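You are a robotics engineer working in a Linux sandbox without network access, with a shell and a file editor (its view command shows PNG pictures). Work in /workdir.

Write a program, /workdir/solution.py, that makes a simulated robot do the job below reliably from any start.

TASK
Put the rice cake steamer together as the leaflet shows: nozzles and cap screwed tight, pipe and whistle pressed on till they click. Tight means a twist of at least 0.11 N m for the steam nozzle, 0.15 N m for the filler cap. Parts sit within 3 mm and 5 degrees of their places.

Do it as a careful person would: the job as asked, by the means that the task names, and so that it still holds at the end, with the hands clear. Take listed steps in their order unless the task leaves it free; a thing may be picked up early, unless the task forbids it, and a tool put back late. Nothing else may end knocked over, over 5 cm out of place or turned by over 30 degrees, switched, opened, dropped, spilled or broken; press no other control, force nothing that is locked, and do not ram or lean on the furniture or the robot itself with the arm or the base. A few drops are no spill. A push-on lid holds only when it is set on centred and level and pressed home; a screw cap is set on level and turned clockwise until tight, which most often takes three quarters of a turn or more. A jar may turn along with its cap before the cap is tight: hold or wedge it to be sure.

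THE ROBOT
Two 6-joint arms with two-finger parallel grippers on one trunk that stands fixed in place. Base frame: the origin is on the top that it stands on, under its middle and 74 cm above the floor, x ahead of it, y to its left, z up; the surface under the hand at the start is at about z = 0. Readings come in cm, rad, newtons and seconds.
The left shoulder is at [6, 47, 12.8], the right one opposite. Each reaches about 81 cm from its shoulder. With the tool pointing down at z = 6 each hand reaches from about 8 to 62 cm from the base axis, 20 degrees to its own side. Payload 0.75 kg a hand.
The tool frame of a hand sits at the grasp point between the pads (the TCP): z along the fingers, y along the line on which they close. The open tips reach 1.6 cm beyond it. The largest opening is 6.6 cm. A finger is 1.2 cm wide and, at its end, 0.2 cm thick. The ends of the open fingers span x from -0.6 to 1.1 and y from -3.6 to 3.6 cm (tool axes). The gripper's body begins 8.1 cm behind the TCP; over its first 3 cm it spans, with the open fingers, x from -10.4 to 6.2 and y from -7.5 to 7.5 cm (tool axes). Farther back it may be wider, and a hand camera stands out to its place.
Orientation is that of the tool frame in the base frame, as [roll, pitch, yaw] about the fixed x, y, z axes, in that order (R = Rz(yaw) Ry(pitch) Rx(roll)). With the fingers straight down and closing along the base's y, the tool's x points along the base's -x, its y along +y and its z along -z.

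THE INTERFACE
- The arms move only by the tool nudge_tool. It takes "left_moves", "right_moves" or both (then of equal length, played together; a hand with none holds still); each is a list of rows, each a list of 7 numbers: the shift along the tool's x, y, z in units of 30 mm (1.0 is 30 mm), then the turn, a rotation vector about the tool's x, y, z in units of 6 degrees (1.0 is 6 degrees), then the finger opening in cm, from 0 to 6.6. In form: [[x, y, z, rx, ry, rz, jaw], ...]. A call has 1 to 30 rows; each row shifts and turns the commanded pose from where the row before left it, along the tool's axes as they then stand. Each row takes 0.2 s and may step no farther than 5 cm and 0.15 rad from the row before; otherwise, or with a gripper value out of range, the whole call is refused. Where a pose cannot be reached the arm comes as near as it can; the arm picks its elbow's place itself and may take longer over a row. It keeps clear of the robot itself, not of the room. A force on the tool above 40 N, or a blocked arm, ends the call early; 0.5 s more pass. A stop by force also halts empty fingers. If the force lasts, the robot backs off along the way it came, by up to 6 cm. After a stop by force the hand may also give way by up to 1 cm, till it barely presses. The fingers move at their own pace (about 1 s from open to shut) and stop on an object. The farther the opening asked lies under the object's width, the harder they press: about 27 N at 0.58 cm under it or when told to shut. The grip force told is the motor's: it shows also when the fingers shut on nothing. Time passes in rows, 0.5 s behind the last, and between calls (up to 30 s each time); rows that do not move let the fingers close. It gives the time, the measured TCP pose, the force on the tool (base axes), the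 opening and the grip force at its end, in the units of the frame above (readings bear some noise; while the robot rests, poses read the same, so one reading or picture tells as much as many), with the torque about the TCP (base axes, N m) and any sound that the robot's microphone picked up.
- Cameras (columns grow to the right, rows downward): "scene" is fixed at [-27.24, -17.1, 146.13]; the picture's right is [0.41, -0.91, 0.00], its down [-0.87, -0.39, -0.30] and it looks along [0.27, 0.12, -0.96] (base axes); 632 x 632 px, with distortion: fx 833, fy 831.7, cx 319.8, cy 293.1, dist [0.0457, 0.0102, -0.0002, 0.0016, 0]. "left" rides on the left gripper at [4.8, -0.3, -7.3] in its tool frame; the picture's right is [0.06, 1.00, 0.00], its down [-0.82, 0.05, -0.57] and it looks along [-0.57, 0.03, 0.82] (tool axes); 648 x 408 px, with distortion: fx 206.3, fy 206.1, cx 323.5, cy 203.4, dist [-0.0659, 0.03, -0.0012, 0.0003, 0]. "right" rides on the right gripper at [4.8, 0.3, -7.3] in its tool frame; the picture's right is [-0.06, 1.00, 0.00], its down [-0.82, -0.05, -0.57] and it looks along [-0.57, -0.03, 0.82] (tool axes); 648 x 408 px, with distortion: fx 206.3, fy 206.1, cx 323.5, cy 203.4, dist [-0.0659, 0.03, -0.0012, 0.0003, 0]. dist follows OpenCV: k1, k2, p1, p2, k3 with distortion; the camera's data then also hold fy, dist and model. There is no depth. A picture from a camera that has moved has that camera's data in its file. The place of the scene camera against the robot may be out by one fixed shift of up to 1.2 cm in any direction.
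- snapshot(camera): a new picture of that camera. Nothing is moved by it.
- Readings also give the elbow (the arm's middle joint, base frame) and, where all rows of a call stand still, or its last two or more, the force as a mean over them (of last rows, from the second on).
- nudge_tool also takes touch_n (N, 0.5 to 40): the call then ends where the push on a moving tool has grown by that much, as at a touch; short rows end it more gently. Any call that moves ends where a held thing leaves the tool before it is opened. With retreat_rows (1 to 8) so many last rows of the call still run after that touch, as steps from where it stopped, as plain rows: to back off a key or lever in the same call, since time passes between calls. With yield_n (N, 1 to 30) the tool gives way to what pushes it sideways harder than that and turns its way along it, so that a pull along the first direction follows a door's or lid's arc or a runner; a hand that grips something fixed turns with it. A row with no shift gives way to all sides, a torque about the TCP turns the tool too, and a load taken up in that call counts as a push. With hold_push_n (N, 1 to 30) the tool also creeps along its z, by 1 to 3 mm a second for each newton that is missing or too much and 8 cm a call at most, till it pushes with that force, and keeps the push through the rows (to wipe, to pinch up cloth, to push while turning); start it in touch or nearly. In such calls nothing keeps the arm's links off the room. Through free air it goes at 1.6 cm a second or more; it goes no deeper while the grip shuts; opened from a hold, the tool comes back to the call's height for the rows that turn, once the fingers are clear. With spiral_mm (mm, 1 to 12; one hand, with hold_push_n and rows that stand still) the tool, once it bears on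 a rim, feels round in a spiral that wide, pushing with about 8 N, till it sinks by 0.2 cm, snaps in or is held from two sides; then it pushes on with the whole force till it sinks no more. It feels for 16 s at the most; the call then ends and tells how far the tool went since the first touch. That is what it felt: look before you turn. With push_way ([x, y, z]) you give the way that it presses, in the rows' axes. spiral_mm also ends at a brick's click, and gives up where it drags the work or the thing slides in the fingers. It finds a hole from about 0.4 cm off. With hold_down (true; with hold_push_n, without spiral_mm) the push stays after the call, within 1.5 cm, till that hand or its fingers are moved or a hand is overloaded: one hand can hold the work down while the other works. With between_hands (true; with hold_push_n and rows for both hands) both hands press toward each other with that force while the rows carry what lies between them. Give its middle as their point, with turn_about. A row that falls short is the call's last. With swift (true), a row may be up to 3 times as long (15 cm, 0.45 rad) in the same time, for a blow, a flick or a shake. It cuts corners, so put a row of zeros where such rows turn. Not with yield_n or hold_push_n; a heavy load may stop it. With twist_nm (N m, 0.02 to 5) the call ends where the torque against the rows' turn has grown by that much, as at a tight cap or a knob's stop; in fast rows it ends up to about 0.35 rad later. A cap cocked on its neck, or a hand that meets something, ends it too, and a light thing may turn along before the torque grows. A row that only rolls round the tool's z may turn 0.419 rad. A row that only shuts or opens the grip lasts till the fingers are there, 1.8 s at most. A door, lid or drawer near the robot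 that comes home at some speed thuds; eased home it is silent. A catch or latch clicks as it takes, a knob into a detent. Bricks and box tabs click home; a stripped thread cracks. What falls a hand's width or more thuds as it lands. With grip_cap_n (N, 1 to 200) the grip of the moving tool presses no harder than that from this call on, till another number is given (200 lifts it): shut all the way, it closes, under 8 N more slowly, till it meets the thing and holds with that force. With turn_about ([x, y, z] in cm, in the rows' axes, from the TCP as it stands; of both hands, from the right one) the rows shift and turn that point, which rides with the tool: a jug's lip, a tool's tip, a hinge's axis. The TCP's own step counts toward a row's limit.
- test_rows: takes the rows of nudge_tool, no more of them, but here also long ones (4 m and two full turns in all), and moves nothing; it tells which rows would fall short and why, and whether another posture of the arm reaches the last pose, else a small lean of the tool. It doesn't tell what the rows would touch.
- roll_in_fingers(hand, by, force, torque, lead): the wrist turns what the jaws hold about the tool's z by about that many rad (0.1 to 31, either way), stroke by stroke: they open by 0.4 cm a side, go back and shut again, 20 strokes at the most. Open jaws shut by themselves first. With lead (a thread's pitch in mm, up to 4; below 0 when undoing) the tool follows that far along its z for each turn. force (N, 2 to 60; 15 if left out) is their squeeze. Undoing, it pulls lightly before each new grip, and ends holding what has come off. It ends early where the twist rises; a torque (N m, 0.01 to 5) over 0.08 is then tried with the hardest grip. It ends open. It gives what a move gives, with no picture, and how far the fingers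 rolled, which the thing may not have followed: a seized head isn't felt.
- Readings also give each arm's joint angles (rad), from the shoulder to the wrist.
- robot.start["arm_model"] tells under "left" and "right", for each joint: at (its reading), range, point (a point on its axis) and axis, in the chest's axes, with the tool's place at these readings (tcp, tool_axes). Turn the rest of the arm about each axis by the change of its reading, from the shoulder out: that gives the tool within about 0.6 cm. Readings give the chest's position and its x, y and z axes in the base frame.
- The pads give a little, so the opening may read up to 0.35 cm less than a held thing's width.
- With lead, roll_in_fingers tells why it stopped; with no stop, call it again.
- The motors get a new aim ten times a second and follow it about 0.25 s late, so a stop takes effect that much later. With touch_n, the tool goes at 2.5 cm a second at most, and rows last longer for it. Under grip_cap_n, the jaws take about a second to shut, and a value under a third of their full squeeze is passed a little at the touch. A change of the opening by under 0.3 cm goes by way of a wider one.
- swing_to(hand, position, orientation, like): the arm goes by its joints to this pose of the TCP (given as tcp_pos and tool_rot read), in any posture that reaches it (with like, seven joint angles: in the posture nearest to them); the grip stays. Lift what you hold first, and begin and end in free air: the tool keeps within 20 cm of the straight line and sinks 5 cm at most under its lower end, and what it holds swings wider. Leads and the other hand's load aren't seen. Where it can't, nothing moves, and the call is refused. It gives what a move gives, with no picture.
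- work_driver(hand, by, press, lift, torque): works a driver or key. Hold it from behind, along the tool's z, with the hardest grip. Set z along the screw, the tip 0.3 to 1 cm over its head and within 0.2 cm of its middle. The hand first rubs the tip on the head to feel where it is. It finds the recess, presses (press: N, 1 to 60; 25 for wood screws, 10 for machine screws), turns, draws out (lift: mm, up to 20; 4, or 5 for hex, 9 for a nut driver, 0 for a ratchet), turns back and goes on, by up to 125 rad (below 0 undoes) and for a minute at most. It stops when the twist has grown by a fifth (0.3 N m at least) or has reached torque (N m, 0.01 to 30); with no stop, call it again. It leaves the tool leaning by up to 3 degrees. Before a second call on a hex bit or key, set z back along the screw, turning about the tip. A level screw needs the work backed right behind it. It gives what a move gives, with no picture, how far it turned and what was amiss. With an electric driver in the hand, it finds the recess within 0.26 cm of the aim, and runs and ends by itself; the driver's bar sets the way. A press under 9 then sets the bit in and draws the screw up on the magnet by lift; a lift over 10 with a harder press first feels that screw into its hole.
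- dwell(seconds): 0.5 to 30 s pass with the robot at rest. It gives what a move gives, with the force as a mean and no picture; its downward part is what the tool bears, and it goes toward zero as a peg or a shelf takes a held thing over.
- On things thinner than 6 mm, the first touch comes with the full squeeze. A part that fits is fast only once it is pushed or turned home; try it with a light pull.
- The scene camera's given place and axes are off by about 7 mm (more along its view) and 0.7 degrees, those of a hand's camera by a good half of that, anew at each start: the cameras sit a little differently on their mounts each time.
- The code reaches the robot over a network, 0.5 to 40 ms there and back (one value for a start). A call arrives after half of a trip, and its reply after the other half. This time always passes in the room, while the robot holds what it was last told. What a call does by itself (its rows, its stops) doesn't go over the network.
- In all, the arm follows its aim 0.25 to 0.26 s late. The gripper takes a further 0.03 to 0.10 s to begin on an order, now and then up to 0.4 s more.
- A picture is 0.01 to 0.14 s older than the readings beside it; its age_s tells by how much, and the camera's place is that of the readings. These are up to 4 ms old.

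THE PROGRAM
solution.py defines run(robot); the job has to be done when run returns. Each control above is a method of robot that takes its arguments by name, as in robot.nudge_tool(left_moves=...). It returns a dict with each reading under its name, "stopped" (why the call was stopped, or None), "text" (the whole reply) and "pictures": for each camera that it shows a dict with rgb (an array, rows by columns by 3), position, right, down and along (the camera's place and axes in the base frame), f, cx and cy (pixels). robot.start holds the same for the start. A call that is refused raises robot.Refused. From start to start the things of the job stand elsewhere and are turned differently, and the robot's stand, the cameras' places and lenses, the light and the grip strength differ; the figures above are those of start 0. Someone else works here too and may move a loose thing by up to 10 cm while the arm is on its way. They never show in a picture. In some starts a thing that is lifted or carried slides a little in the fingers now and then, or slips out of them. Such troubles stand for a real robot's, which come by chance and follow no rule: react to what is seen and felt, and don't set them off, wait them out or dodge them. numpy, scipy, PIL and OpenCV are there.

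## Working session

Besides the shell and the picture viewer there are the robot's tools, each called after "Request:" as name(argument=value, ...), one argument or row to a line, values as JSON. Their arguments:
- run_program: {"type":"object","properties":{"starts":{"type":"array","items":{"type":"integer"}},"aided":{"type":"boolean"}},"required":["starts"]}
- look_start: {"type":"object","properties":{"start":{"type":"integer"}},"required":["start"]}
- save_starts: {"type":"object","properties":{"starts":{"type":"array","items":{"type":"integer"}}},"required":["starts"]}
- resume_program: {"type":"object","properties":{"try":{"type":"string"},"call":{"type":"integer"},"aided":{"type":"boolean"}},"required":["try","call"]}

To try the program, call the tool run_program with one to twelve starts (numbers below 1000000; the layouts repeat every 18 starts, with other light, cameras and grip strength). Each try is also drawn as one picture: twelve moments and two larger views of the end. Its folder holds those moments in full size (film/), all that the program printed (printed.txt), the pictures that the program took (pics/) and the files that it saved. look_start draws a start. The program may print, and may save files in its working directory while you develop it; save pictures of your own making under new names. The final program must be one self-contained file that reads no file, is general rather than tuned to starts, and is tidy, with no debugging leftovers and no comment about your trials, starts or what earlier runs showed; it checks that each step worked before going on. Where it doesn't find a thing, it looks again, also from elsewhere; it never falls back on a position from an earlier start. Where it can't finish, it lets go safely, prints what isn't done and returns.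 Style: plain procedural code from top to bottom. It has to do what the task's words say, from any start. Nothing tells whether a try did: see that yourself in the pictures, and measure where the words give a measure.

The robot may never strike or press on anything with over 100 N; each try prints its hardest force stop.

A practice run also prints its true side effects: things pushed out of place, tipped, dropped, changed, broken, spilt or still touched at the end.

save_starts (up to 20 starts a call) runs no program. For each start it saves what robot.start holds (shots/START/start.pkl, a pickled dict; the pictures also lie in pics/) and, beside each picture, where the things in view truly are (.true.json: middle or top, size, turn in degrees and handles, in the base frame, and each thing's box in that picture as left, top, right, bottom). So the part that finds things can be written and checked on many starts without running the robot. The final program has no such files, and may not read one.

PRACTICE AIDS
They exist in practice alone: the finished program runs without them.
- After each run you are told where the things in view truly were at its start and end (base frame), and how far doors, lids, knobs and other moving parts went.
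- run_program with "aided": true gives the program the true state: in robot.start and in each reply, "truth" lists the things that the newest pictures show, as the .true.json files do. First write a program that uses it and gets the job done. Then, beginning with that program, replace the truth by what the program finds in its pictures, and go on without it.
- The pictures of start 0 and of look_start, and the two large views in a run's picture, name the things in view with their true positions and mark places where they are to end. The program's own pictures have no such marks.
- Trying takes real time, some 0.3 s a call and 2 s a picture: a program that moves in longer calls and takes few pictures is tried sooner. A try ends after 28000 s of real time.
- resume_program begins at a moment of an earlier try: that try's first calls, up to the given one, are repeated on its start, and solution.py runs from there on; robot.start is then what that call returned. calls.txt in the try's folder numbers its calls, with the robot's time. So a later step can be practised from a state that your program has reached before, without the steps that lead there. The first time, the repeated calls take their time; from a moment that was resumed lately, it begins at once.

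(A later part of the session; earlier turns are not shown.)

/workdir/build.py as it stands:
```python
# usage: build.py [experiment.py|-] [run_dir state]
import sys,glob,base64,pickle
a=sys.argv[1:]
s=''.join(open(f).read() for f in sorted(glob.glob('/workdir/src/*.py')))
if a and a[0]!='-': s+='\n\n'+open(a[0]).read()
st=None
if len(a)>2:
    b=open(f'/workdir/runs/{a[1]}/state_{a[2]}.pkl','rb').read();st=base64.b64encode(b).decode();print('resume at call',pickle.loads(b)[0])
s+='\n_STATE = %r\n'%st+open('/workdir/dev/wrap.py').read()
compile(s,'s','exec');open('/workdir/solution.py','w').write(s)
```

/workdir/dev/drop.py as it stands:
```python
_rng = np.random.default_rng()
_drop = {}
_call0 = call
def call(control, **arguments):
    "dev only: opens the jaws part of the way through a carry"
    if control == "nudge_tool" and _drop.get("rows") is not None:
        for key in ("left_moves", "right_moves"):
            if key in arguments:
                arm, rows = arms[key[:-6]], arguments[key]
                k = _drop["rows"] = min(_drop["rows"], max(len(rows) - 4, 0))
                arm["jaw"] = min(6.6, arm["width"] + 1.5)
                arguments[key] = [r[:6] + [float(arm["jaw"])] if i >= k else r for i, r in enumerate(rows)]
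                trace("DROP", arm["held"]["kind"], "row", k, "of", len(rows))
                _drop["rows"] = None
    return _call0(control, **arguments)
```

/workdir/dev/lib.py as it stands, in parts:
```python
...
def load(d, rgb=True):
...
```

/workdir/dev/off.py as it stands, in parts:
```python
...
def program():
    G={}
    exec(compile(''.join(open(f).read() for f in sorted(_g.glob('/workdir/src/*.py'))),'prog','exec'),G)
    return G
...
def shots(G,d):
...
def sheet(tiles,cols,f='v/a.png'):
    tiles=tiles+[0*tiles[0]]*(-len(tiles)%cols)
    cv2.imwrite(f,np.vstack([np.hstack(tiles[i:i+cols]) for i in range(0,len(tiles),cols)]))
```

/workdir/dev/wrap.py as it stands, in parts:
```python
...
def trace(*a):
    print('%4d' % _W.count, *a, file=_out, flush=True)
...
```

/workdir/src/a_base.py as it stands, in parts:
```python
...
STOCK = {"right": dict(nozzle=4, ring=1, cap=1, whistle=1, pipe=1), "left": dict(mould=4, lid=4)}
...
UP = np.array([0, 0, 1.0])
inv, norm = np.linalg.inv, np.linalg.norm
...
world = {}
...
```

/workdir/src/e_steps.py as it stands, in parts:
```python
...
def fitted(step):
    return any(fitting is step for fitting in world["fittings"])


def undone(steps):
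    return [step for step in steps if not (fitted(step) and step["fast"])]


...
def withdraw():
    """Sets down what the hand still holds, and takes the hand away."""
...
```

```bash
cd /workdir; for s in 38 39 40; do sed -n '1,/mark s0/p' runs/035_start$s/trace.txt | cut -c1-330; done; grep -c "stock: missing" runs/03[23]*/trace.txt | tr '\n' ' '; cat dev/off.py; cat t60.py
```

```text
  27 calibrated [0.23 0.44] 54 [-0.    0.43 -0.37  0.55 -0.48 -2.73]
  27 survey [('mould', [27.8, 33.3]), ('lid', [19.7, 26.1]), ('lid', [27.0, 25.4]), ('mould', [20.5, 34.1]), ('lid', [12.4, 26.8]), ('mould', [7.1, 33.2]), ('lid', [5.0, 27.6])]
  50 calibrated [0.15 0.46] 66 [-0.    0.35 -0.09  1.61  0.15  0.16]
  50 survey [('nozzle', [18.7, -20.5]), ('ring', [3.9, -28.5]), ('whistle', [18.7, -28.5]), ('nozzle', [11.3, -20.5]), ('pipe', [26.1, -28.5]), ('cap', [11.3, -28.5]), ('nozzle', [3.9, -20.5]), ('nozzle', [26.1, -20.5])]
  66 stock: missing {'mould': 1}
  66   suspect mould [13.17 34.78  4.3 ] None 0.67 of 1
  66 found mould [13.17 34.78  4.3 ] None 0.67
  66 == mark s0
  27 calibrated [0.23 0.6 ] 57 [-0.    0.19  0.23 -2.68 -0.95  2.16]
  27 survey [('lid', [19.1, 27.2]), ('mould', [26.5, 35.2]), ('lid', [26.5, 27.2]), ('mould', [5.2, 33.1]), ('mould', [19.1, 35.2]), ('lid', [11.7, 27.2]), ('lid', [4.3, 27.3])]
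  50 calibrated [0.31 0.55] 64 [-0.    0.04 -0.06 -0.31  2.67  0.34]
  50 survey [('ring', [5.0, -28.4]), ('whistle', [19.8, -28.2]), ('nozzle', [19.7, -20.2]), ('pipe', [27.2, -28.1]), ('cap', [12.4, -28.3]), ('nozzle', [12.3, -20.3]), ('nozzle', [4.9, -20.4]), ('nozzle', [27.1, -20.1])]
  66 stock: missing {'mould': 1}
  66   suspect mould [11.77 35.23  4.3 ] None 0.76 of 1
  66 found mould [11.77 35.23  4.3 ] None 0.76
  66 == mark s0
  27 calibrated [0.14 0.33] 47 [ 0.   -0.19 -0.27  2.75 -2.7   3.64]
  27 survey [('lid', [22.3, 27.4]), ('lid', [29.6, 27.3]), ('lid', [14.9, 27.3]), ('lid', [7.6, 27.4]), ('mould', [22.3, 35.4]), ('mould', [29.6, 35.3])]
  50 calibrated [0.22 0.38] 69 [ 0.   -0.33 -0.2   2.76  0.74 -0.45]
  50 survey [('ring', [6.8, -30.9]), ('nozzle', [20.4, -21.1]), ('pipe', [28.8, -28.1]), ('nozzle', [5.8, -23.0]), ('nozzle', [13.1, -22.1]), ('whistle', [21.4, -29.0]), ('cap', [14.1, -30.0]), ('nozzle', [27.8, -20.2])]
  66 stock: missing {'mould': 2}
  66   suspect mould [ 9.29 33.15  4.3 ] None 0.75 of 1
  66 found mould [ 9.29 33.15  4.3 ] None 0.75
  66   suspect mould [14.91 35.28  4.3 ] None 0.70 of 1
  66 found mould [14.91 35.28  4.3 ] None 0.70
  66 == mark s0
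runs/032_start11/trace.txt:0 runs/032_start12/trace.txt:1 runs/032_start18/trace.txt:1 runs/032_start19/trace.txt:1 runs/032_start20/trace.txt:1 runs/032_start21/trace.txt:1 runs/032_start22/trace.txt:1 runs/032_start23/trace.txt:2 runs/032_start25/trace.txt:1 runs/032_start31/trace.txt:2 runs/032_start6/trace.txt:21 runs/032_start9/trace.txt:2 runs/033_start24/trace.txt:25 runs/033_start26/trace.txt:0 runs/033_start27/trace.txt:2 runs/033_start28/trace.txt:3 runs/033_start29/trace.txt:0 runs/033_start30/trace.txt:1 runs/033_start32/trace.txt:0 runs/033_start33/trace.txt:1 runs/033_start34/trace.txt:0 runs/033_start35/trace.txt:1 runs/033_start36/trace.txt:0 runs/033_start37/trace.txt:1 from dev.lib import *
import glob as _g
def program():
    G={}
    exec(compile(''.join(open(f).read() for f in sorted(_g.glob('/workdir/src/*.py'))),'prog','exec'),G)
    return G
def views_of(G,d):
    log,sh=load(d)
    class R: start=log[0]['r']
    G['arms'].clear();G['set_up'](R);V={'left':[],'right':[]}
    for s in sh[3:]:
        if s['cam']=='scene': continue
        a=G['arms'][s['cam']];G['note'](s['r']);v=dict(s['pic'])
        v.update(q=G['inverse'](a,G['camera_pose'](v)@np.linalg.inv(a['mount']),a['q']),width=a['width'],note=s['note'],i=s['i'],truth=s['truth']);V[s['cam']].append(v)
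    return log,V
def draw(G,v,items,im=None,k=2):
    if im is None: im=cv2.resize(v['rgb'][:,:,::-1],None,fx=k,fy=k,interpolation=cv2.INTER_CUBIC)
    for kind,T,col in items:
        if np.ndim(T)==1: T=G['frame'](T)
        for p in G['contour'](v,kind,T)[1]: cv2.circle(im,tuple(np.clip((p+.5)*k,-999,9999).astype(int).tolist()),1 if k>3 else 0,col,-1)
    return im
def shots(G,d):
    "yields (n, arm, view) with the program's state restored as it was at each snapshot"
    import pickle
    log,sh=load(d)
    for s in sh:
        e=log[s['i']]
        if e['call']!='snapshot' or s['cam']=='scene': continue
        a,w=pickle.loads(e['state']);G['arms'].clear();G['arms'].update(a);G['world'].clear();G['world'].update(w)
        arm=a[s['cam']];v=dict(s['pic'])
        arm.setdefault('lens',dict({k:v[k] for k in('f','fy','cx','cy','dist')},size=v['rgb'].shape[:2]))
        v.update(q=G['inverse'](arm,G['camera_pose'](v)@np.linalg.inv(arm['mount']),arm['q']),width=arm['width'],truth=s['truth'],file=s.get('file'))
        yield e['n'],arm,G['develop'](arm,v)
def shot(G,d,n):
    for k,arm,v in shots(G,d):
        if k==n: return arm,v
def tile(G,v,kind,pose,size=380,label=''):
    if np.ndim(pose)==1: pose=G['frame'](pose)
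    uv=G['contour'](v,kind,pose)[1];c=(uv.min(0)+uv.max(0))/2;h=max(np.ptp(uv,axis=0).max()*.62,10);k=size/(2*h)
    M=np.array([[-k,0,size/2+k*c[0]],[0,-k,size/2+k*c[1]]])
    im=cv2.warpAffine(np.ascontiguousarray(v['rgb'][:,:,::-1]),M,(size,size),flags=cv2.INTER_CUBIC)
    im=(255*(im/255)**.75).astype(np.uint8)
    for p in uv@M[:,:2].T+M[:,2]: cv2.circle(im,(int(p[0]),int(p[1])),1,(0,255,0),-1)
    cv2.putText(im,label,(3,14),0,.5,(255,0,255),1);return im
def sheet(tiles,cols,f='v/a.png'):
    tiles=tiles+[0*tiles[0]]*(-len(tiles)%cols)
    cv2.imwrite(f,np.vstack([np.hstack(tiles[i:i+cols]) for i in range(0,len(tiles),cols)]))
# usage: t60.py run n,n,n : whole pictures with the fittings drawn
from dev.off import *
G=program();tiles=[]
d=sys.argv[1];ns=list(map(int,sys.argv[2].split(',')))
for n,arm,v in shots(G,d):
    if n in ns:
        im=draw(G,v,[(f['kind'],G['foot_of'](f),(0,255,0)) for f in G['in_sight']()+G['world']['parts'] if f is not arm['held']],k=1)
        im=np.ascontiguousarray(im[::-1,::-1]);cv2.putText(im,str(n),(3,14),0,.5,(255,0,255),1);tiles.append(im)
        print(n,v['tool'][:3,3],[(f['kind'],G['locate'](v,f['kind'],G['foot_of'](f),1)) for f in G['in_sight']() if len(sys.argv)>3])
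sheet(tiles,2)
```

```bash
cd /workdir; cat dev/drop.py > dev/x_job_drops.py; cat >> dev/x_job_drops.py <<'E'
_carry0, _assemble0 = carry, assemble
_plan = {}
def carry(arm, seat):
    kind = arm["held"]["kind"]
    _plan[kind] = _plan.get(kind, 0) - 1
    if _plan[kind] == 0:
        _drop["rows"] = int(_rng.integers(4, 13))
    return _carry0(arm, seat)
def assemble(steps):
    for kind in _rng.choice(["ring", "cap", "nozzle", "pipe", "whistle"], 1):
        _plan[str(kind)] = int(_rng.integers(1, 1 + STOCK["right"][kind]))
    _plan.update(mould=int(_rng.integers(1, 5)), lid=int(_rng.integers(1, 5)))
    trace("PLAN", _plan)
    while steps:
        try:
            return _assemble0(steps)
        except Trouble as t:
            trace("GAVE UP", t)
            bad = undone(steps)[0]
            withdraw()
            world["lost"] = world.get("lost", []) + [bad["part"]]
            steps = [s for s in steps if s not in [] and (fitted(s) and s["fast"] or norm(s["seat"][:2] - bad["seat"][:2]) > 1)]
            for hand in STOCK:
                if bad["part"] in STOCK[hand]:
                    STOCK[hand][bad["part"]] -= 1
E
python3 build.py dev/x_job_drops.py
```

```text
(no output)
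```

Request:
run_program(
  starts=[42,43,44,45,46,47,48,49,50,51,52,53],
  aided=true,
)

```text
start 42: the program ran to its end; ended at 1832 s after 1093 calls; force stops 0; side effects: none; picture: runs/036_start42/film.png
truly, at the start (base frame, cm): boiler middle [16.2, -1.8, 5.1], turned -84.0 degrees; bamboo mould middle [27.7, 29.8, 4.3], turned 81.0 degrees; mould lid middle [26.4, 21.9, 2.4], turned 81.0 degrees; bamboo mould middle [20.4, 31.0, 4.3], turned 81.0 degrees; mould lid middle [19.1, 23.1, 2.4], turned 81.0 degrees; bamboo mould middle [13.1, 32.2, 4.3], turned 81.0 degrees; mould lid middle [11.8, 24.3, 2.4], turned 81.0 degrees; bamboo mould middle [5.8, 33.4, 4.3], turned 81.0 degrees; mould lid middle [4.5, 25.5, 2.4], turned 81.0 degrees; sealing ring middle [3.7, -33.5, 1.9], turned 90.0 degrees; steam nozzle middle [25.9, -25.5, 2.1], turned 90.0 degrees; steam nozzle middle [18.5, -25.5, 2.1], turned 90.0 degrees; steam nozzle middle [11.1, -25.5, 2.1], turned 90.0 degrees; steam nozzle middle [3.7, -25.5, 2.1], turned 90.0 degrees; filler cap middle [11.1, -33.5, 1.8], turned 90.0 degrees; whistle pipe middle [25.9, -33.5, 4.1], turned 90.0 degrees
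truly, at the end (base frame, cm): boiler middle [16.4, -2.1, 5.1], turned -85.0 degrees; bamboo mould middle [13.9, -12.2, 13.1], turned 76.0 degrees; mould lid middle [13.9, -12.1, 17.4], turned 56.0 degrees; bamboo mould middle [13.4, -5.6, 13.1], turned 60.0 degrees; mould lid middle [13.5, -5.6, 17.4], turned 57.0 degrees; bamboo mould middle [12.8, 1.0, 13.1], turned 86.0 degrees; mould lid middle [12.8, 1.1, 17.4], turned 104.0 degrees; bamboo mould middle [12.3, 7.6, 13.1], turned 119.0 degrees; mould lid middle [12.3, 7.5, 17.4], turned 145.0 degrees; sealing ring middle [19.9, 4.8, 8.7], turned -80.0 degrees; steam nozzle middle [12.3, 7.5, 9.7], turned 132.0 degrees; steam nozzle middle [12.8, 0.9, 9.7], turned 84.0 degrees; steam nozzle middle [13.3, -5.6, 9.7], turned 55.0 degrees; steam nozzle middle [13.9, -12.2, 9.7], turned 2.0 degrees; filler cap middle [19.9, 4.8, 9.9], turned -78.0 degrees; whistle pipe middle [21.0, -8.3, 11.7], turned 107.0 degrees
Trouble: the right hand was stopped on its way
Trouble: the nozzle does not sit in the fingers
Trouble: the mould does not sit in the fingers
Trouble: the lid did not go home
Trouble: the lid does not sit in the fingers

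start 43: the program ran to its end; ended at 1678 s after 1145 calls; force stops 2, the hardest at 56 N; side effects: none; picture: runs/036_start43/film.png
truly, at the start (base frame, cm): boiler middle [14.7, 3.6, 5.1], turned -87.0 degrees; bamboo mould middle [28.2, 34.3, 4.3], turned 89.0 degrees; mould lid middle [28.1, 26.3, 2.4], turned 89.0 degrees; bamboo mould middle [20.8, 34.4, 4.3], turned 89.0 degrees; mould lid middle [20.7, 26.4, 2.4], turned 89.0 degrees; bamboo mould middle [13.4, 34.6, 4.3], turned 89.0 degrees; mould lid middle [13.3, 26.6, 2.4], turned 89.0 degrees; bamboo mould middle [6.5, 34.0, 4.3], turned 81.0 degrees; mould lid middle [5.9, 26.7, 2.4], turned 89.0 degrees; sealing ring middle [6.2, -28.5, 1.9], turned 93.0 degrees; steam nozzle middle [27.9, -19.2, 2.1], turned 93.0 degrees; steam nozzle middle [20.5, -19.6, 2.1], turned 93.0 degrees; steam nozzle middle [13.2, -20.1, 2.1], turned 93.0 degrees; steam nozzle middle [5.8, -20.5, 2.1], turned 93.0 degrees; filler cap middle [13.6, -28.0, 1.8], turned 93.0 degrees; whistle pipe middle [28.4, -27.2, 4.1], turned 93.0 degrees
truly, at the end (base frame, cm): boiler middle [14.8, 3.5, 5.1], turned -88.0 degrees; bamboo mould middle [11.7, -6.5, 13.1], turned 41.0 degrees; mould lid middle [11.7, -6.5, 17.4], turned 47.0 degrees; bamboo mould middle [11.5, 0.0, 13.1], turned 65.0 degrees; mould lid middle [11.5, 0.1, 17.4], turned 89.0 degrees; bamboo mould middle [11.3, 6.6, 13.1], turned 96.0 degrees; mould lid middle [11.3, 6.6, 17.4], turned 101.0 degrees; bamboo mould middle [11.1, 13.2, 13.1], turned -146.0 degrees; mould lid middle [11.1, 13.3, 17.4], turned 110.0 degrees; sealing ring middle [18.6, 10.2, 8.7], turned -148.0 degrees; steam nozzle middle [11.1, 13.3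, 9.7], turned 153.0 degrees; steam nozzle middle [11.5, 0.1, 9.7], turned 75.0 degrees; steam nozzle middle [11.8, -6.5, 9.7], turned 37.0 degrees; filler cap middle [18.6, 10.2, 9.9], turned 24.0 degrees; whistle pipe middle [19.0, -2.9, 11.7], turned -35.0 degrees; whistle middle [19.0, -2.9, 15.3], turned 117.0 degrees
Trouble: the pipe does not sit in the fingers
Trouble: the right hand was stopped on its way
Trouble: the pipe is not where it was
Trouble: the right hand was stopped on its way
Trouble: the mould does not sit in the fingers
Trouble: the lid does not sit in the fingers

start 44: the program ran to its end; ended at 1862 s after 1094 calls; force stops 0; side effects: none; picture: runs/036_start44/film.png
truly, at the start (base frame, cm): boiler middle [14.1, 2.0, 5.1], turned -88.0 degrees; bamboo mould middle [24.4, 32.8, 4.3], turned 89.0 degrees; mould lid middle [24.3, 24.8, 2.4], turned 89.0 degrees; bamboo mould middle [17.0, 32.9, 4.3], turned 89.0 degrees; mould lid middle [16.9, 24.9, 2.4], turned 89.0 degrees; bamboo mould middle [9.6, 33.0, 4.3], turned 89.0 degrees; mould lid middle [9.5, 25.0, 2.4], turned 89.0 degrees; bamboo mould middle [2.2, 33.1, 4.3], turned 89.0 degrees; mould lid middle [2.1, 25.1, 2.4], turned 89.0 degrees; sealing ring middle [5.4, -29.4, 1.9], turned 88.0 degrees; steam nozzle middle [27.9, -22.3, 2.1], turned 88.0 degrees; steam nozzle middle [20.5, -22.0, 2.1], turned 88.0 degrees; steam nozzle middle [13.2, -21.7, 2.1], turned 88.0 degrees; steam nozzle middle [5.8, -21.4, 2.1], turned 88.0 degrees; filler cap middle [12.8, -29.7, 1.8], turned 88.0 degrees; whistle pipe middle [27.6, -30.3, 4.1], turned 88.0 degrees
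truly, at the end (base frame, cm): boiler middle [14.0, 2.3, 5.1], turned -89.0 degrees; bamboo mould middle [10.9, -7.6, 13.1], turned 42.0 degrees; mould lid middle [10.9, -7.6, 17.4], turned 47.0 degrees; bamboo mould middle [10.8, -1.1, 13.1], turned -178.0 degrees; mould lid middle [10.8, -1.2, 17.4], turned -120.0 degrees; bamboo mould middle [10.6, 5.6, 13.1], turned -163.0 degrees; mould lid middle [10.5, 5.7, 17.4], turned 77.0 degrees; bamboo mould middle [10.3, 12.1, 13.1], turned 127.0 degrees; mould lid middle [10.4, 12.1, 17.4], turned 121.0 degrees; sealing ring middle [17.8, 8.9, 8.7], turned -52.0 degrees; steam nozzle middle [10.4, 12.1, 9.7], turned 146.0 degrees; steam nozzle middle [10.6, 5.5, 9.7], turned 44.0 degrees; steam nozzle middle [10.7, -1.1, 9.7], turned 46.0 degrees; steam nozzle middle [10.8, -7.7, 9.7], turned 39.0 degrees; filler cap middle [17.9, 8.9, 9.9], turned -5.0 degrees; whistle pipe middle [18.2, -4.3, 11.7], turned 14.0 degrees
Trouble: the nozzle is not where it was
Trouble: the whistle does not sit in the fingers
Trouble: the mould does not sit in the fingers
Trouble: the lid did not go home
Trouble: the lid does not sit in the fingers

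start 45: the program ran to its end; ended at 2621 s after 1475 calls; force stops 0; side effects: none; picture: runs/036_start45/film.png
truly, at the start (base frame, cm): boiler middle [17.3, 3.0, 5.1], turned -93.0 degrees; bamboo mould middle [26.1, 35.7, 4.3], turned 89.0 degrees; mould lid middle [26.0, 27.7, 2.4], turned 89.0 degrees; bamboo mould middle [18.7, 35.8, 4.3], turned 89.0 degrees; mould lid middle [18.6, 27.8, 2.4], turned 89.0 degrees; bamboo mould middle [11.6, 35.5, 4.3], turned 82.0 degrees; mould lid middle [11.2, 27.9, 2.4], turned 89.0 degrees; bamboo mould middle [4.0, 32.1, 4.3], turned 107.0 degrees; mould lid middle [3.8, 28.0, 2.4], turned 89.0 degrees; sealing ring middle [4.5, -30.1, 1.9], turned 91.0 degrees; steam nozzle middle [26.6, -21.7, 2.1], turned 91.0 degrees; steam nozzle middle [19.2, -21.8, 2.1], turned 91.0 degrees; steam nozzle middle [11.8, -22.0, 2.1], turned 91.0 degrees; steam nozzle middle [4.4, -22.1, 2.1], turned 91.0 degrees; filler cap middle [11.9, -30.0, 1.8], turned 91.0 degrees; whistle pipe middle [26.7, -29.7, 4.1], turned 91.0 degrees
truly, at the end (base frame, cm): boiler middle [17.3, 3.0, 5.1], turned -93.0 degrees; bamboo mould middle [13.5, -6.8, 13.1], turned 35.0 degrees; bamboo mould middle [13.7, -0.2, 13.1], turned 79.0 degrees; mould lid middle [13.5, -6.7, 17.4], turned 65.0 degrees; bamboo mould middle [14.0, 6.4, 13.1], turned 92.0 degrees; mould lid middle [13.7, -0.3, 17.4], turned 125.0 degrees; mould lid middle [14.1, 6.5, 17.4], turned 161.0 degrees; steam nozzle middle [14.4, 13.0, 9.7], turned 152.0 degrees; steam nozzle middle [14.1, 6.4, 9.7], turned 121.0 degrees; steam nozzle middle [13.8, -0.2, 9.7], turned 71.0 degrees; steam nozzle middle [13.4, -6.8, 9.7], turned 43.0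 degrees; filler cap middle [21.6, 9.4, 9.9], turned 165.0 degrees; whistle pipe middle [21.0, -3.8, 11.7], turned 98.0 degrees; whistle middle [21.0, -3.8, 15.3], turned 108.0 degrees; mould board middle [14.9, 31.8, 0.4], turned -91.0 degrees; fittings board middle [15.5, -25.9, 1.2], turned -89.0 degrees
Trouble: the right hand was stopped on its way
Trouble: the nozzle does not sit in the fingers
Trouble: the mould does not sit in the fingers
Trouble: the mould did not go home
Trouble: the mould did not go home
Trouble: the mould does not show at its place
Trouble: no mould was found within reach
Trouble: no mould was found within reach
Trouble: no mould was found within reach
Trouble: no mould was found within reach
Trouble: no mould was found within reach
Trouble: no mould was found within reach
Trouble: the lid does not sit in the fingers

start 46: the program ran to its end; ended at 1992 s after 1159 calls; force stops 0; side effects: none; picture: runs/036_start46/film.png
truly, at the start (base frame, cm): boiler middle [16.8, 2.5, 5.1], turned -89.0 degrees; bamboo mould middle [28.3, 35.7, 4.3], turned 89.0 degrees; mould lid middle [28.2, 27.7, 2.4], turned 89.0 degrees; bamboo mould middle [20.9, 35.8, 4.3], turned 89.0 degrees; mould lid middle [20.8, 27.8, 2.4], turned 89.0 degrees; bamboo mould middle [13.5, 35.9, 4.3], turned 89.0 degrees; mould lid middle [13.4, 27.9, 2.4], turned 89.0 degrees; bamboo mould middle [8.5, 32.4, 4.3], turned 84.0 degrees; mould lid middle [6.0, 28.0, 2.4], turned 89.0 degrees; sealing ring middle [5.8, -29.9, 1.9], turned 92.0 degrees; steam nozzle middle [27.6, -20.9, 2.1], turned 92.0 degrees; steam nozzle middle [20.2, -21.2, 2.1], turned 92.0 degrees; steam nozzle middle [12.8, -21.5, 2.1], turned 92.0 degrees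; steam nozzle middle [5.4, -21.9, 2.1], turned 92.0 degrees; filler cap middle [13.2, -29.5, 1.8], turned 92.0 degrees; whistle pipe middle [27.9, -28.9, 4.1], turned 92.0 degrees
truly, at the end (base frame, cm): boiler middle [17.4, 2.7, 5.1], turned -93.0 degrees; bamboo mould middle [13.5, -6.9, 13.1], turned 32.0 degrees; mould lid middle [13.5, -6.9, 17.4], turned 142.0 degrees; bamboo mould middle [13.9, -0.4, 13.1], turned 57.0 degrees; mould lid middle [13.8, -0.4, 17.4], turned 101.0 degrees; bamboo mould middle [14.2, 6.3, 13.1], turned 74.0 degrees; mould lid middle [14.2, 6.4, 17.4], turned 91.0 degrees; bamboo mould middle [14.6, 12.8, 13.1], turned 59.0 degrees; mould lid middle [14.6, 12.9, 17.4], turned 113.0 degrees; steam nozzle middle [14.6, 12.8, 9.7], turned 149.0 degrees; steam nozzle middle [14.2, 6.2, 9.7], turned 106.0 degrees; steam nozzle middle [13.8, -0.4, 9.7], turned 48.0 degrees; steam nozzle middle [13.5, -7.0, 9.7], turned 41.0 degrees; filler cap middle [21.8, 9.1, 9.9], turned 0.0 degrees; whistle pipe middle [21.1, -4.1, 11.7], turned 71.0 degrees; whistle middle [21.1, -4.1, 15.3], turned 113.0 degrees
Trouble: the ring did not go home
Trouble: the nozzle does not sit in the fingers
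Trouble: the mould does not sit in the fingers
Trouble: the lid does not sit in the fingers
Trouble: no mould was found within reach
CRASH

start 47: the program ran to its end; ended at 2478 s after 1496 calls; force stops 9, the hardest at 58 N; side effects: none; picture: runs/036_start47/film.png
truly, at the start (base frame, cm): boiler middle [16.3, -1.3, 5.1], turned -94.0 degrees; bamboo mould middle [28.2, 30.6, 4.3], turned 82.0 degrees; mould lid middle [27.0, 22.6, 2.4], turned 82.0 degrees; bamboo mould middle [20.8, 31.6, 4.3], turned 82.0 degrees; mould lid middle [19.7, 23.7, 2.4], turned 82.0 degrees; bamboo mould middle [13.5, 32.6, 4.3], turned 82.0 degrees; mould lid middle [12.4, 24.7, 2.4], turned 82.0 degrees; bamboo mould middle [6.2, 33.7, 4.3], turned 82.0 degrees; mould lid middle [5.1, 25.8, 2.4], turned 82.0 degrees; sealing ring middle [6.3, -34.1, 1.9], turned 91.0 degrees; steam nozzle middle [28.3, -25.7, 2.1], turned 91.0 degrees; steam nozzle middle [20.9, -25.8, 2.1], turned 91.0 degrees; steam nozzle middle [13.5, -26.0, 2.1], turned 91.0 degrees; steam nozzle middle [6.1, -26.1, 2.1], turned 91.0 degrees; filler cap middle [13.7, -34.0, 1.8], turned 91.0 degrees; whistle pipe middle [28.4, -33.7, 4.1], turned 91.0 degrees
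truly, at the end (base frame, cm): boiler middle [16.0, 7.7, 5.1], turned -80.0 degrees; bamboo mould middle [14.4, -2.6, 13.1], turned 31.0 degrees; mould lid middle [13.3, 3.9, 17.4], turned 26.0 degrees; bamboo mould middle [13.3, 3.9, 13.1], turned 114.0 degrees; mould lid middle [10.9, 17.0, 17.4], turned 106.0 degrees; bamboo mould middle [10.9, 16.9, 13.1], turned -29.0 degrees; mould lid middle [12.5, 26.9, 2.4], turned 88.0 degrees; bamboo mould middle [6.0, 34.5, 4.3], turned 88.0 degrees; mould lid middle [14.5, -2.5, 17.4], turned 76.0 degrees; sealing ring middle [18.7, 15.0, 8.7], turned -176.0 degrees; steam nozzle middle [10.9, 16.8, 9.7], turned 147.0 degrees; steam nozzle middle [12.0, 10.3, 9.7], turned 80.0 degrees; steam nozzle middle [13.2, 3.8, 9.7], turned 124.0 degrees; steam nozzle middle [14.4, -2.7, 9.7], turned 58.0 degrees; filler cap middle [18.7, 14.9, 9.9], turned -33.0 degrees; whistle pipe middle [21.1, 1.9, 11.7], turned 28.0 degrees
Trouble: the whistle does not sit in the fingers
Trouble: the right hand was stopped on its way
Trouble: the right hand was stopped on its way
Trouble: the mould does not sit in the fingers
Trouble: the hand does not get to its place
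Trouble: the right hand was stopped on its way
Trouble: the right hand was stopped on its way
Trouble: the right hand was stopped on its way
Trouble: the right hand was stopped on its way
Trouble: the right hand was stopped on its way
Trouble: the left hand was stopped on its way
Trouble: the right hand was stopped on its way
Trouble: the hand does not get to its place
Trouble: the lid is not where it was
Trouble: the lid does not sit in the fingers

start 48: the program ran to its end; ended at 1172 s after 668 calls; force stops 0; side effects: none; picture: runs/036_start48/film.png
truly, at the start (base frame, cm): boiler middle [17.5, -3.3, 5.1], turned -91.0 degrees; bamboo mould middle [24.3, 31.2, 4.3], turned 86.0 degrees; mould lid middle [23.7, 23.2, 2.4], turned 86.0 degrees; bamboo mould middle [16.9, 31.7, 4.3], turned 86.0 degrees; mould lid middle [16.4, 23.7, 2.4], turned 86.0 degrees; bamboo mould middle [9.5, 32.2, 4.3], turned 86.0 degrees; mould lid middle [9.0, 24.2, 2.4], turned 86.0 degrees; bamboo mould middle [2.1, 32.6, 4.3], turned 86.0 degrees; mould lid middle [1.6, 24.7, 2.4], turned 86.0 degrees; sealing ring middle [4.1, -34.1, 1.9], turned 92.0 degrees; steam nozzle middle [26.0, -25.5, 2.1], turned 92.0 degrees; steam nozzle middle [18.6, -25.7, 2.1], turned 92.0 degrees; steam nozzle middle [11.2, -25.9, 2.1], turned 92.0 degrees; steam nozzle middle [3.8, -26.1, 2.1], turned 92.0 degrees; filler cap middle [11.5, -33.9, 1.8], turned 92.0 degrees; whistle pipe middle [26.2, -33.5, 4.1], turned 92.0 degrees
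truly, at the end (base frame, cm): boiler middle [17.5, -3.1, 5.1], turned -91.0 degrees; bamboo mould middle [24.3, 31.2, 4.3], turned 86.0 degrees; mould lid middle [23.7, 23.2, 2.4], turned 86.0 degrees; bamboo mould middle [16.9, 31.7, 4.3], turned 86.0 degrees; mould lid middle [16.4, 23.7, 2.4], turned 86.0 degrees; bamboo mould middle [9.5, 32.2, 4.3], turned 86.0 degrees; mould lid middle [9.0, 24.2, 2.4], turned 86.0 degrees; bamboo mould middle [2.1, 32.6, 4.3], turned 86.0 degrees; mould lid middle [1.6, 24.7, 2.4], turned 86.0 degrees; sealing ring middle [21.6, 3.4, 8.7], turned 156.0 degrees; steam nozzle middle [14.3, 6.9, 9.7], turned 122.0 degrees; steam nozzle middle [14.2, 0.3, 10.2], turned 175.0 degrees; steam nozzle middle [11.2, -25.9, 2.1], turned 92.0 degrees; steam nozzle middle [3.8, -26.1, 2.1], turned 92.0 degrees; filler cap middle [20.5, -3.0, 9.4], turned -9.0 degrees; whistle pipe middle [26.2, -33.5, 4.1], turned 92.0 degrees
Trouble: the cap does not sit in the fingers
Trouble: the cap does not go on
Trouble: the cap does not go on
Trouble: the cap does not go on
Trouble: the cap does not go on
Trouble: the cap does not go on
Trouble: the cap does not go on
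Trouble: the cap does not go on
Trouble: the cap does not go on
Trouble: the cap does not go on
Trouble: the hand does not get to its place
CRASH

start 49: the program ran to its end; ended at 155 s after 96 calls; force stops 0; side effects: none; picture: runs/036_start49/film.png
truly, at the start (base frame, cm): boiler middle [16.2, 3.9, 5.1], turned -95.0 degrees; bamboo mould middle [27.3, 35.9, 4.3], turned 92.0 degrees; mould lid middle [27.6, 27.9, 2.4], turned 92.0 degrees; bamboo mould middle [19.9, 35.6, 4.3], turned 92.0 degrees; mould lid middle [20.2, 27.6, 2.4], turned 92.0 degrees; bamboo mould middle [12.5, 35.3, 4.3], turned 92.0 degrees; mould lid middle [12.8, 27.4, 2.4], turned 92.0 degrees; bamboo mould middle [5.7, 33.8, 4.3], turned 78.0 degrees; mould lid middle [5.4, 27.1, 2.4], turned 92.0 degrees; sealing ring middle [5.1, -28.5, 1.9], turned 86.0 degrees; steam nozzle middle [27.8, -22.0, 2.1], turned 86.0 degrees; steam nozzle middle [20.4, -21.5, 2.1], turned 86.0 degrees; steam nozzle middle [13.0, -21.0, 2.1], turned 86.0 degrees; steam nozzle middle [5.6, -20.5, 2.1], turned 86.0 degrees; filler cap middle [12.5, -29.0, 1.8], turned 86.0 degrees; whistle pipe middle [27.2, -30.0, 4.1], turned 86.0 degrees
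truly, at the end (base frame, cm): boiler middle [16.2, 3.9, 5.1], turned -95.0 degrees; bamboo mould middle [27.3, 35.9, 4.3], turned 92.0 degrees; mould lid middle [27.6, 27.9, 2.4], turned 92.0 degrees; bamboo mould middle [19.9, 35.6, 4.3], turned 92.0 degrees; mould lid middle [20.2, 27.6, 2.4], turned 92.0 degrees; bamboo mould middle [12.5, 35.3, 4.3], turned 92.0 degrees; mould lid middle [12.8, 27.4, 2.4], turned 92.0 degrees; bamboo mould middle [5.7, 33.8, 4.3], turned 78.0 degrees; mould lid middle [5.4, 27.1, 2.4], turned 92.0 degrees; sealing ring middle [5.1, -28.5, 1.9], turned 86.0 degrees; steam nozzle middle [27.8, -22.0, 2.1], turned 86.0 degrees; steam nozzle middle [20.4, -21.5, 2.1], turned 86.0 degrees; steam nozzle middle [13.0, -21.0, 2.1], turned 86.0 degrees; steam nozzle middle [5.6, -20.5, 2.1], turned 86.0 degrees; filler cap middle [12.5, -29.0, 1.8], turned 86.0 degrees; whistle pipe middle [27.2, -30.0, 4.1], turned 86.0 degrees
  return _methods._mean(a, axis=axis, dtype=dtype,
  ret = um.true_divide(
Stopped: the boiler was not found. Not done: ring, cap, nozzle, nozzle, nozzle, nozzle, pipe, whistle, mould, mould, mould, mould, lid, lid, lid, lid.

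start 50: the program ran to its end; ended at 2015 s after 1145 calls; force stops 3, the hardest at 40 N; side effects: none; picture: runs/036_start50/film.png
truly, at the start (base frame, cm): boiler middle [14.0, 2.2, 5.1], turned -89.0 degrees; bamboo mould middle [24.0, 34.7, 4.3], turned 94.0 degrees; mould lid middle [24.5, 26.7, 2.4], turned 94.0 degrees; bamboo mould middle [16.6, 34.2, 4.3], turned 94.0 degrees; mould lid middle [17.1, 26.2, 2.4], turned 94.0 degrees; bamboo mould middle [9.2, 33.7, 4.3], turned 94.0 degrees; mould lid middle [9.8, 25.7, 2.4], turned 94.0 degrees; bamboo mould middle [1.8, 33.2, 4.3], turned 94.0 degrees; mould lid middle [2.4, 25.2, 2.4], turned 94.0 degrees; sealing ring middle [6.2, -28.0, 1.9], turned 90.0 degrees; steam nozzle middle [28.4, -20.0, 2.1], turned 90.0 degrees; steam nozzle middle [21.0, -20.0, 2.1], turned 90.0 degrees; steam nozzle middle [13.6, -20.0, 2.1], turned 90.0 degrees; steam nozzle middle [6.2, -20.0, 2.1], turned 90.0 degrees; filler cap middle [13.6, -28.0, 1.8], turned 90.0 degrees; whistle pipe middle [28.4, -28.0, 4.1], turned 90.0 degrees
truly, at the end (base frame, cm): boiler middle [13.9, 3.4, 5.1], turned -87.0 degrees; bamboo mould middle [11.1, -6.6, 13.1], turned 121.0 degrees; mould lid middle [23.6, 2.1, 1.6], turned 82.0 degrees; bamboo mould middle [10.7, 0.0, 13.1], turned 100.0 degrees; mould lid middle [17.1, 26.2, 2.4], turned 94.0 degrees; bamboo mould middle [10.3, 6.6, 13.1], turned 142.0 degrees; mould lid middle [9.8, 25.7, 2.4], turned 94.0 degrees; bamboo mould middle [9.9, 13.1, 13.1], turned -116.0 degrees; mould lid middle [2.4, 25.2, 2.4], turned 94.0 degrees; sealing ring middle [17.5, 10.2, 8.7], turned 36.0 degrees; steam nozzle middle [9.9, 13.1, 9.7], turned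 153.0 degrees; steam nozzle middle [10.3, 6.5, 9.7], turned 157.0 degrees; steam nozzle middle [10.7, -0.1, 9.7], turned 52.0 degrees; steam nozzle middle [11.0, -6.6, 9.7], turned 31.0 degrees; filler cap middle [17.5, 10.2, 9.9], turned 91.0 degrees; whistle pipe middle [18.2, -3.0, 11.7], turned -112.0 degrees
Trouble: the pipe does not sit in the fingers
Trouble: the right hand was stopped on its way
Trouble: no pipe was found within reach
Trouble: the right hand was stopped on its way
Trouble: the mould does not sit in the fingers
Trouble: the lid does not sit in the fingers
Trouble: the lid is not where it was
Trouble: no mould was found within reach
Trouble: the right hand was stopped on its way
CRASH

start 51: the program ran to its end; ended at 2663 s after 1604 calls; force stops 0; side effects: none; picture: runs/036_start51/film.png
truly, at the start (base frame, cm): boiler middle [16.1, 3.4, 5.1], turned -100.0 degrees; bamboo mould middle [27.2, 36.0, 4.3], turned 91.0 degrees; mould lid middle [27.3, 28.0, 2.4], turned 91.0 degrees; bamboo mould middle [19.8, 35.9, 4.3], turned 91.0 degrees; mould lid middle [19.9, 27.9, 2.4], turned 91.0 degrees; bamboo mould middle [12.4, 35.8, 4.3], turned 91.0 degrees; mould lid middle [12.5, 27.8, 2.4], turned 91.0 degrees; bamboo mould middle [6.2, 32.8, 4.3], turned 69.0 degrees; mould lid middle [5.1, 27.6, 2.4], turned 91.0 degrees; sealing ring middle [4.4, -28.4, 1.9], turned 87.0 degrees; steam nozzle middle [26.9, -21.5, 2.1], turned 87.0 degrees; steam nozzle middle [19.5, -21.1, 2.1], turned 87.0 degrees; steam nozzle middle [12.1, -20.8, 2.1], turned 87.0 degrees; steam nozzle middle [4.7, -20.4, 2.1], turned 87.0 degrees; filler cap middle [11.8, -28.8, 1.8], turned 87.0 degrees; whistle pipe middle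 [26.5, -29.5, 4.1], turned 87.0 degrees
truly, at the end (base frame, cm): boiler middle [16.2, 3.3, 5.1], turned -100.0 degrees; bamboo mould middle [11.2, -5.9, 13.1], turned 30.0 degrees; mould lid middle [11.3, -5.9, 17.4], turned 49.0 degrees; bamboo mould middle [12.2, 0.6, 13.1], turned 171.0 degrees; mould lid middle [12.3, 0.6, 17.4], turned 79.0 degrees; bamboo mould middle [13.5, 7.1, 13.1], turned 161.0 degrees; mould lid middle [13.6, 7.1, 17.4], turned 97.0 degrees; bamboo mould middle [14.7, 13.6, 13.1], turned 87.0 degrees; mould lid middle [18.0, 0.9, 10.0], turned -7.0 degrees; sealing ring middle [21.3, 9.0, 8.7], turned -58.0 degrees; steam nozzle middle [14.6, 13.6, 9.7], turned 140.0 degrees; steam nozzle middle [13.4, 7.1, 9.7], turned 97.0 degrees; steam nozzle middle [12.3, 0.6, 9.7], turned 89.0 degrees; steam nozzle middle [11.2, -5.9, 9.7], turned 61.0 degrees; filler cap middle [21.3, 9.1, 9.9], turned 76.0 degrees; whistle pipe middle [19.0, -3.9, 11.7], turned 93.0 degrees
Trouble: the cap does not sit in the fingers
Trouble: the mould does not sit in the fingers
Trouble: the lid does not sit in the fingers
Trouble: the fingers did not close on the lid
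Trouble: no lid was found within reach
Trouble: no lid was found within reach
Trouble: the left hand was stopped on its way
Trouble: no lid was found within reach
Trouble: no lid was found within reach
Trouble: the left hand was stopped on its way
Trouble: a place is out of the left hand's reach
Trouble: a place is out of the left hand's reach
The part could not be set down properly: the lid does not sit in the fingers
Trouble: no mould was found within reach
CRASH

start 52: the program ran to its end; ended at 4972 s after 2847 calls; force stops 1, the hardest at 40 N; side effects: none; picture: runs/036_start52/film.png
truly, at the start (base frame, cm): boiler middle [15.5, -2.0, 5.1], turned -88.0 degrees; bamboo mould middle [24.1, 30.4, 4.3], turned 83.0 degrees; mould lid middle [23.2, 22.5, 2.4], turned 83.0 degrees; bamboo mould middle [16.8, 31.3, 4.3], turned 83.0 degrees; mould lid middle [15.8, 23.3, 2.4], turned 83.0 degrees; bamboo mould middle [9.4, 32.1, 4.3], turned 83.0 degrees; mould lid middle [8.5, 24.2, 2.4], turned 83.0 degrees; bamboo mould middle [2.1, 33.0, 4.3], turned 83.0 degrees; mould lid middle [1.1, 25.0, 2.4], turned 83.0 degrees; sealing ring middle [3.3, -34.2, 1.9], turned 88.0 degrees; steam nozzle middle [25.8, -26.8, 2.1], turned 88.0 degrees; steam nozzle middle [18.4, -26.6, 2.1], turned 88.0 degrees; steam nozzle middle [11.0, -26.4, 2.1], turned 88.0 degrees; steam nozzle middle [3.6, -26.2, 2.1], turned 88.0 degrees; filler cap middle [10.7, -34.4, 1.8], turned 88.0 degrees; whistle pipe middle [25.5, -34.8, 4.1], turned 88.0 degrees
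truly, at the end (base frame, cm): boiler middle [15.2, -1.4, 5.1], turned -88.0 degrees; bamboo mould middle [10.9, -11.8, 13.6], turned 6.0 degrees; mould lid middle [9.4, -12.4, 17.6], turned 51.0 degrees; bamboo mould middle [11.9, -4.8, 13.1], turned 30.0 degrees; mould lid middle [11.8, -4.8, 17.4], turned 90.0 degrees; bamboo mould middle [11.7, 1.9, 13.1], turned -123.0 degrees; mould lid middle [8.7, 17.4, 1.5], turned -54.0 degrees; bamboo mould middle [11.4, 8.5, 13.1], turned 158.0 degrees; mould lid middle [11.6, 1.9, 17.4], turned 114.0 degrees; sealing ring middle [19.0, 5.4, 8.7], turned -88.0 degrees; steam nozzle middle [11.5, 8.4, 9.7], turned 124.0 degrees; steam nozzle middle [11.7, 1.8, 9.7], turned 82.0 degrees; steam nozzle middle [11.9, -4.8, 9.7], turned 46.0 degrees; steam nozzle middle [12.1, -11.4, 9.7], turned 25.0 degrees; filler cap middle [19.0, 5.4, 9.9], turned -134.0 degrees; whistle pipe middle [19.4, -7.8, 11.7], turned 73.0 degrees
Trouble: the pipe does not sit in the fingers
Trouble: the right hand was stopped on its way
Trouble: the mould does not sit in the fingers
Trouble: the lid does not sit in the fingers
Trouble: no mould was found within reach
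Trouble: the lid does not sit in the fingers
Trouble: the lid does not sit in the fingers
Trouble: the lid does not sit in the fingers
Trouble: the lid does not sit in the fingers
Trouble: the lid does not sit in the fingers
Trouble: the lid does not sit in the fingers
Trouble: the lid does not sit in the fingers
Trouble: the lid does not sit in the fingers
The part could not be set down properly: the lid does not sit in the fingers
Trouble: the lid is not where it was
Trouble: no mould was found within reach
Trouble: no mould was found within reach
Trouble: no mould was found within reach
Trouble: no mould was found within reach
Trouble: no mould was found within reach
Trouble: no mould was found within reach
Trouble: no mould was found within reach
Trouble: no mould was found within reach
Trouble: no mould was found within reach
Trouble: no lid was found within reach
Trouble: no lid was found within reach
Trouble: no lid was found within reach
Trouble: no lid was found within reach
Trouble: no lid was found within reach
Trouble: no lid was found within reach
Trouble: no lid was found within reach
Trouble: no lid was found within reach
Trouble: no lid was found within reach
Trouble: no lid was found within reach

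start 53: the program ran to its end; ended at 129 s after 70 calls; force stops 0; side effects: none; picture: runs/036_start53/film.png
truly, at the start (base frame, cm): boiler middle [18.2, 2.3, 5.1], turned -91.0 degrees; bamboo mould middle [26.4, 34.7, 4.3], turned 89.0 degrees; mould lid middle [26.4, 26.7, 2.4], turned 89.0 degrees; bamboo mould middle [19.0, 34.8, 4.3], turned 89.0 degrees; mould lid middle [19.0, 26.8, 2.4], turned 89.0 degrees; bamboo mould middle [11.6, 34.9, 4.3], turned 89.0 degrees; mould lid middle [11.6, 26.9, 2.4], turned 89.0 degrees; bamboo mould middle [4.7, 33.8, 4.3], turned 79.0 degrees; sealing ring middle [4.3, -30.6, 1.9], turned 96.0 degrees; steam nozzle middle [25.6, -20.4, 2.1], turned 96.0 degrees; steam nozzle middle [18.2, -21.1, 2.1], turned 96.0 degrees; steam nozzle middle [10.9, -21.9, 2.1], turned 96.0 degrees; steam nozzle middle [3.5, -22.7, 2.1], turned 96.0 degrees; filler cap middle [11.7, -29.9, 1.8], turned 96.0 degrees; whistle pipe middle [26.4, -28.3, 4.1], turned 96.0 degrees; whistle middle [19.1, -29.1, 2.2], turned 96.0 degrees
truly, at the end (base frame, cm): boiler middle [18.2, 2.3, 5.1], turned -91.0 degrees; bamboo mould middle [26.4, 34.7, 4.3], turned 89.0 degrees; mould lid middle [26.4, 26.7, 2.4], turned 89.0 degrees; bamboo mould middle [19.0, 34.8, 4.3], turned 89.0 degrees; mould lid middle [19.0, 26.8, 2.4], turned 89.0 degrees; bamboo mould middle [11.6, 34.9, 4.3], turned 89.0 degrees; mould lid middle [11.6, 26.9, 2.4], turned 89.0 degrees; bamboo mould middle [4.7, 33.8, 4.3], turned 79.0 degrees; mould lid middle [4.2, 26.9, 2.4], turned 89.0 degrees; sealing ring middle [8.8, -20.8, 2.4], turned 102.0 degrees; steam nozzle middle [25.6, -20.4, 2.1], turned 96.0 degrees; steam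 nozzle middle [18.2, -21.1, 2.1], turned 96.0 degrees; steam nozzle middle [10.9, -21.9, 2.1], turned 96.0 degrees; steam nozzle middle [3.5, -22.7, 2.1], turned 96.0 degrees; filler cap middle [11.7, -29.9, 1.8], turned 96.0 degrees; whistle pipe middle [26.4, -28.3, 4.1], turned 96.0 degrees
Trouble: the ring does not sit in the fingers
CRASH
```

```bash
cd /workdir; cat runs/036_start49/trace.txt | cut -c1-250; grep -A8 CRASH runs/036_start{46,48,50,51,53}/trace.txt | cut -d: -f2- | cut -c1-170 | tail -32
```

```text
  27 calibrated [0.37 0.62] 49 [ 0.    0.81  0.08  0.79 -1.5   2.3 ]
  27 survey [('lid', [20.4, 27.4]), ('mould', [27.5, 35.6]), ('mould', [20.3, 35.4]), ('lid', [27.7, 27.7]), ('mould', [6.0, 33.7]), ('lid', [13.0, 27.2]), ('lid', [5.6, 27.0])]
  94 GAVE UP the boiler was not found
  96 END real 251 cpu 16
runs/036_start48/trace.txt-  File "solution.py", line 1562, in assemble
runs/036_start48/trace.txt-    return _assemble0(steps)
--
1145 CRASH Traceback (most recent call last):
runs/036_start50/trace.txt-  File "solution.py", line 1609, in run
runs/036_start50/trace.txt-    _run(_W)
runs/036_start50/trace.txt-    ~~~~^^^^
runs/036_start50/trace.txt-  File "solution.py", line 1525, in run
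runs/036_start50/trace.txt-    assemble(steps)
runs/036_start50/trace.txt-    ~~~~~~~~^^^^^^^
runs/036_start50/trace.txt-  File "solution.py", line 1562, in assemble
runs/036_start50/trace.txt-    return _assemble0(steps)
--
1604 CRASH Traceback (most recent call last):
runs/036_start51/trace.txt-  File "solution.py", line 1609, in run
runs/036_start51/trace.txt-    _run(_W)
runs/036_start51/trace.txt-    ~~~~^^^^
runs/036_start51/trace.txt-  File "solution.py", line 1525, in run
runs/036_start51/trace.txt-    assemble(steps)
runs/036_start51/trace.txt-    ~~~~~~~~^^^^^^^
runs/036_start51/trace.txt-  File "solution.py", line 1562, in assemble
runs/036_start51/trace.txt-    return _assemble0(steps)
--
  70 CRASH Traceback (most recent call last):
runs/036_start53/trace.txt-  File "solution.py", line 1609, in run
runs/036_start53/trace.txt-    _run(_W)
runs/036_start53/trace.txt-    ~~~~^^^^
runs/036_start53/trace.txt-  File "solution.py", line 1525, in run
runs/036_start53/trace.txt-    assemble(steps)
runs/036_start53/trace.txt-    ~~~~~~~~^^^^^^^
runs/036_start53/trace.txt-  File "solution.py", line 1562, in assemble
runs/036_start53/trace.txt-    return _assemble0(steps)
```

```bash
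cd /workdir; for s in 46 48 50 51 53; do tail -5 runs/036_start$s/trace.txt | cut -c1-170; done; cat > t70.py <<'E'
# the survey of one start again, offline
from dev.off import *
G=program();d=sys.argv[1];G['trace']=print
log,sh=load(d)
S=[(n,arm['hand'],v) for n,arm,v in shots(G,d)]
R=[v for n,h,v in S if h==sys.argv[2]][:11]
sheet([np.ascontiguousarray(v['rgb'][::-1,::-1,::-1]) for v in R[3:]],2)
for v in R:
    c=v['rgb'][:160:4,::4].reshape(-1,3).astype(float);print(np.percentile(c.min(1),[10,60,90]),np.percentile(c.max(1),[10,60,90]))
E
python3 t70.py 036_start49 right
```

```text
  File "solution.py", line 1457, in recover
    world["fittings"] += [step] * placed
                         ~~~~~~~^~~~~~~~
TypeError: can't multiply sequence by non-int of type 'numpy.bool'

  File "solution.py", line 1457, in recover
    world["fittings"] += [step] * placed
                         ~~~~~~~^~~~~~~~
TypeError: can't multiply sequence by non-int of type 'numpy.bool'

  File "solution.py", line 1457, in recover
    world["fittings"] += [step] * placed
                         ~~~~~~~^~~~~~~~
TypeError: can't multiply sequence by non-int of type 'numpy.bool'

  File "solution.py", line 1457, in recover
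    world["fittings"] += [step] * placed
                         ~~~~~~~^~~~~~~~
TypeError: can't multiply sequence by non-int of type 'numpy.bool'

  File "solution.py", line 1457, in recover
    world["fittings"] += [step] * placed
                         ~~~~~~~^~~~~~~~
TypeError: can't multiply sequence by non-int of type 'numpy.bool'

[ 73. 225. 254.] [119.9 254.  255. ]
[109. 251. 255.] [183. 255. 255.]
[110. 233. 255.] [179. 254. 255.]
[ 75. 232. 254.] [133. 254. 255.]
[ 50. 220. 255.] [104. 254. 255.]
[ 87. 253. 255.] [144. 255. 255.]
[ 71.9 214.  255. ] [ 81. 254. 255.]
[129. 253. 255.] [176. 255. 255.]
[ 82. 236. 255.] [148.9 254.  255. ]
[ 82. 251. 255.] [151. 255. 255.]
[ 48. 208. 255.] [ 85. 251. 255.]
```

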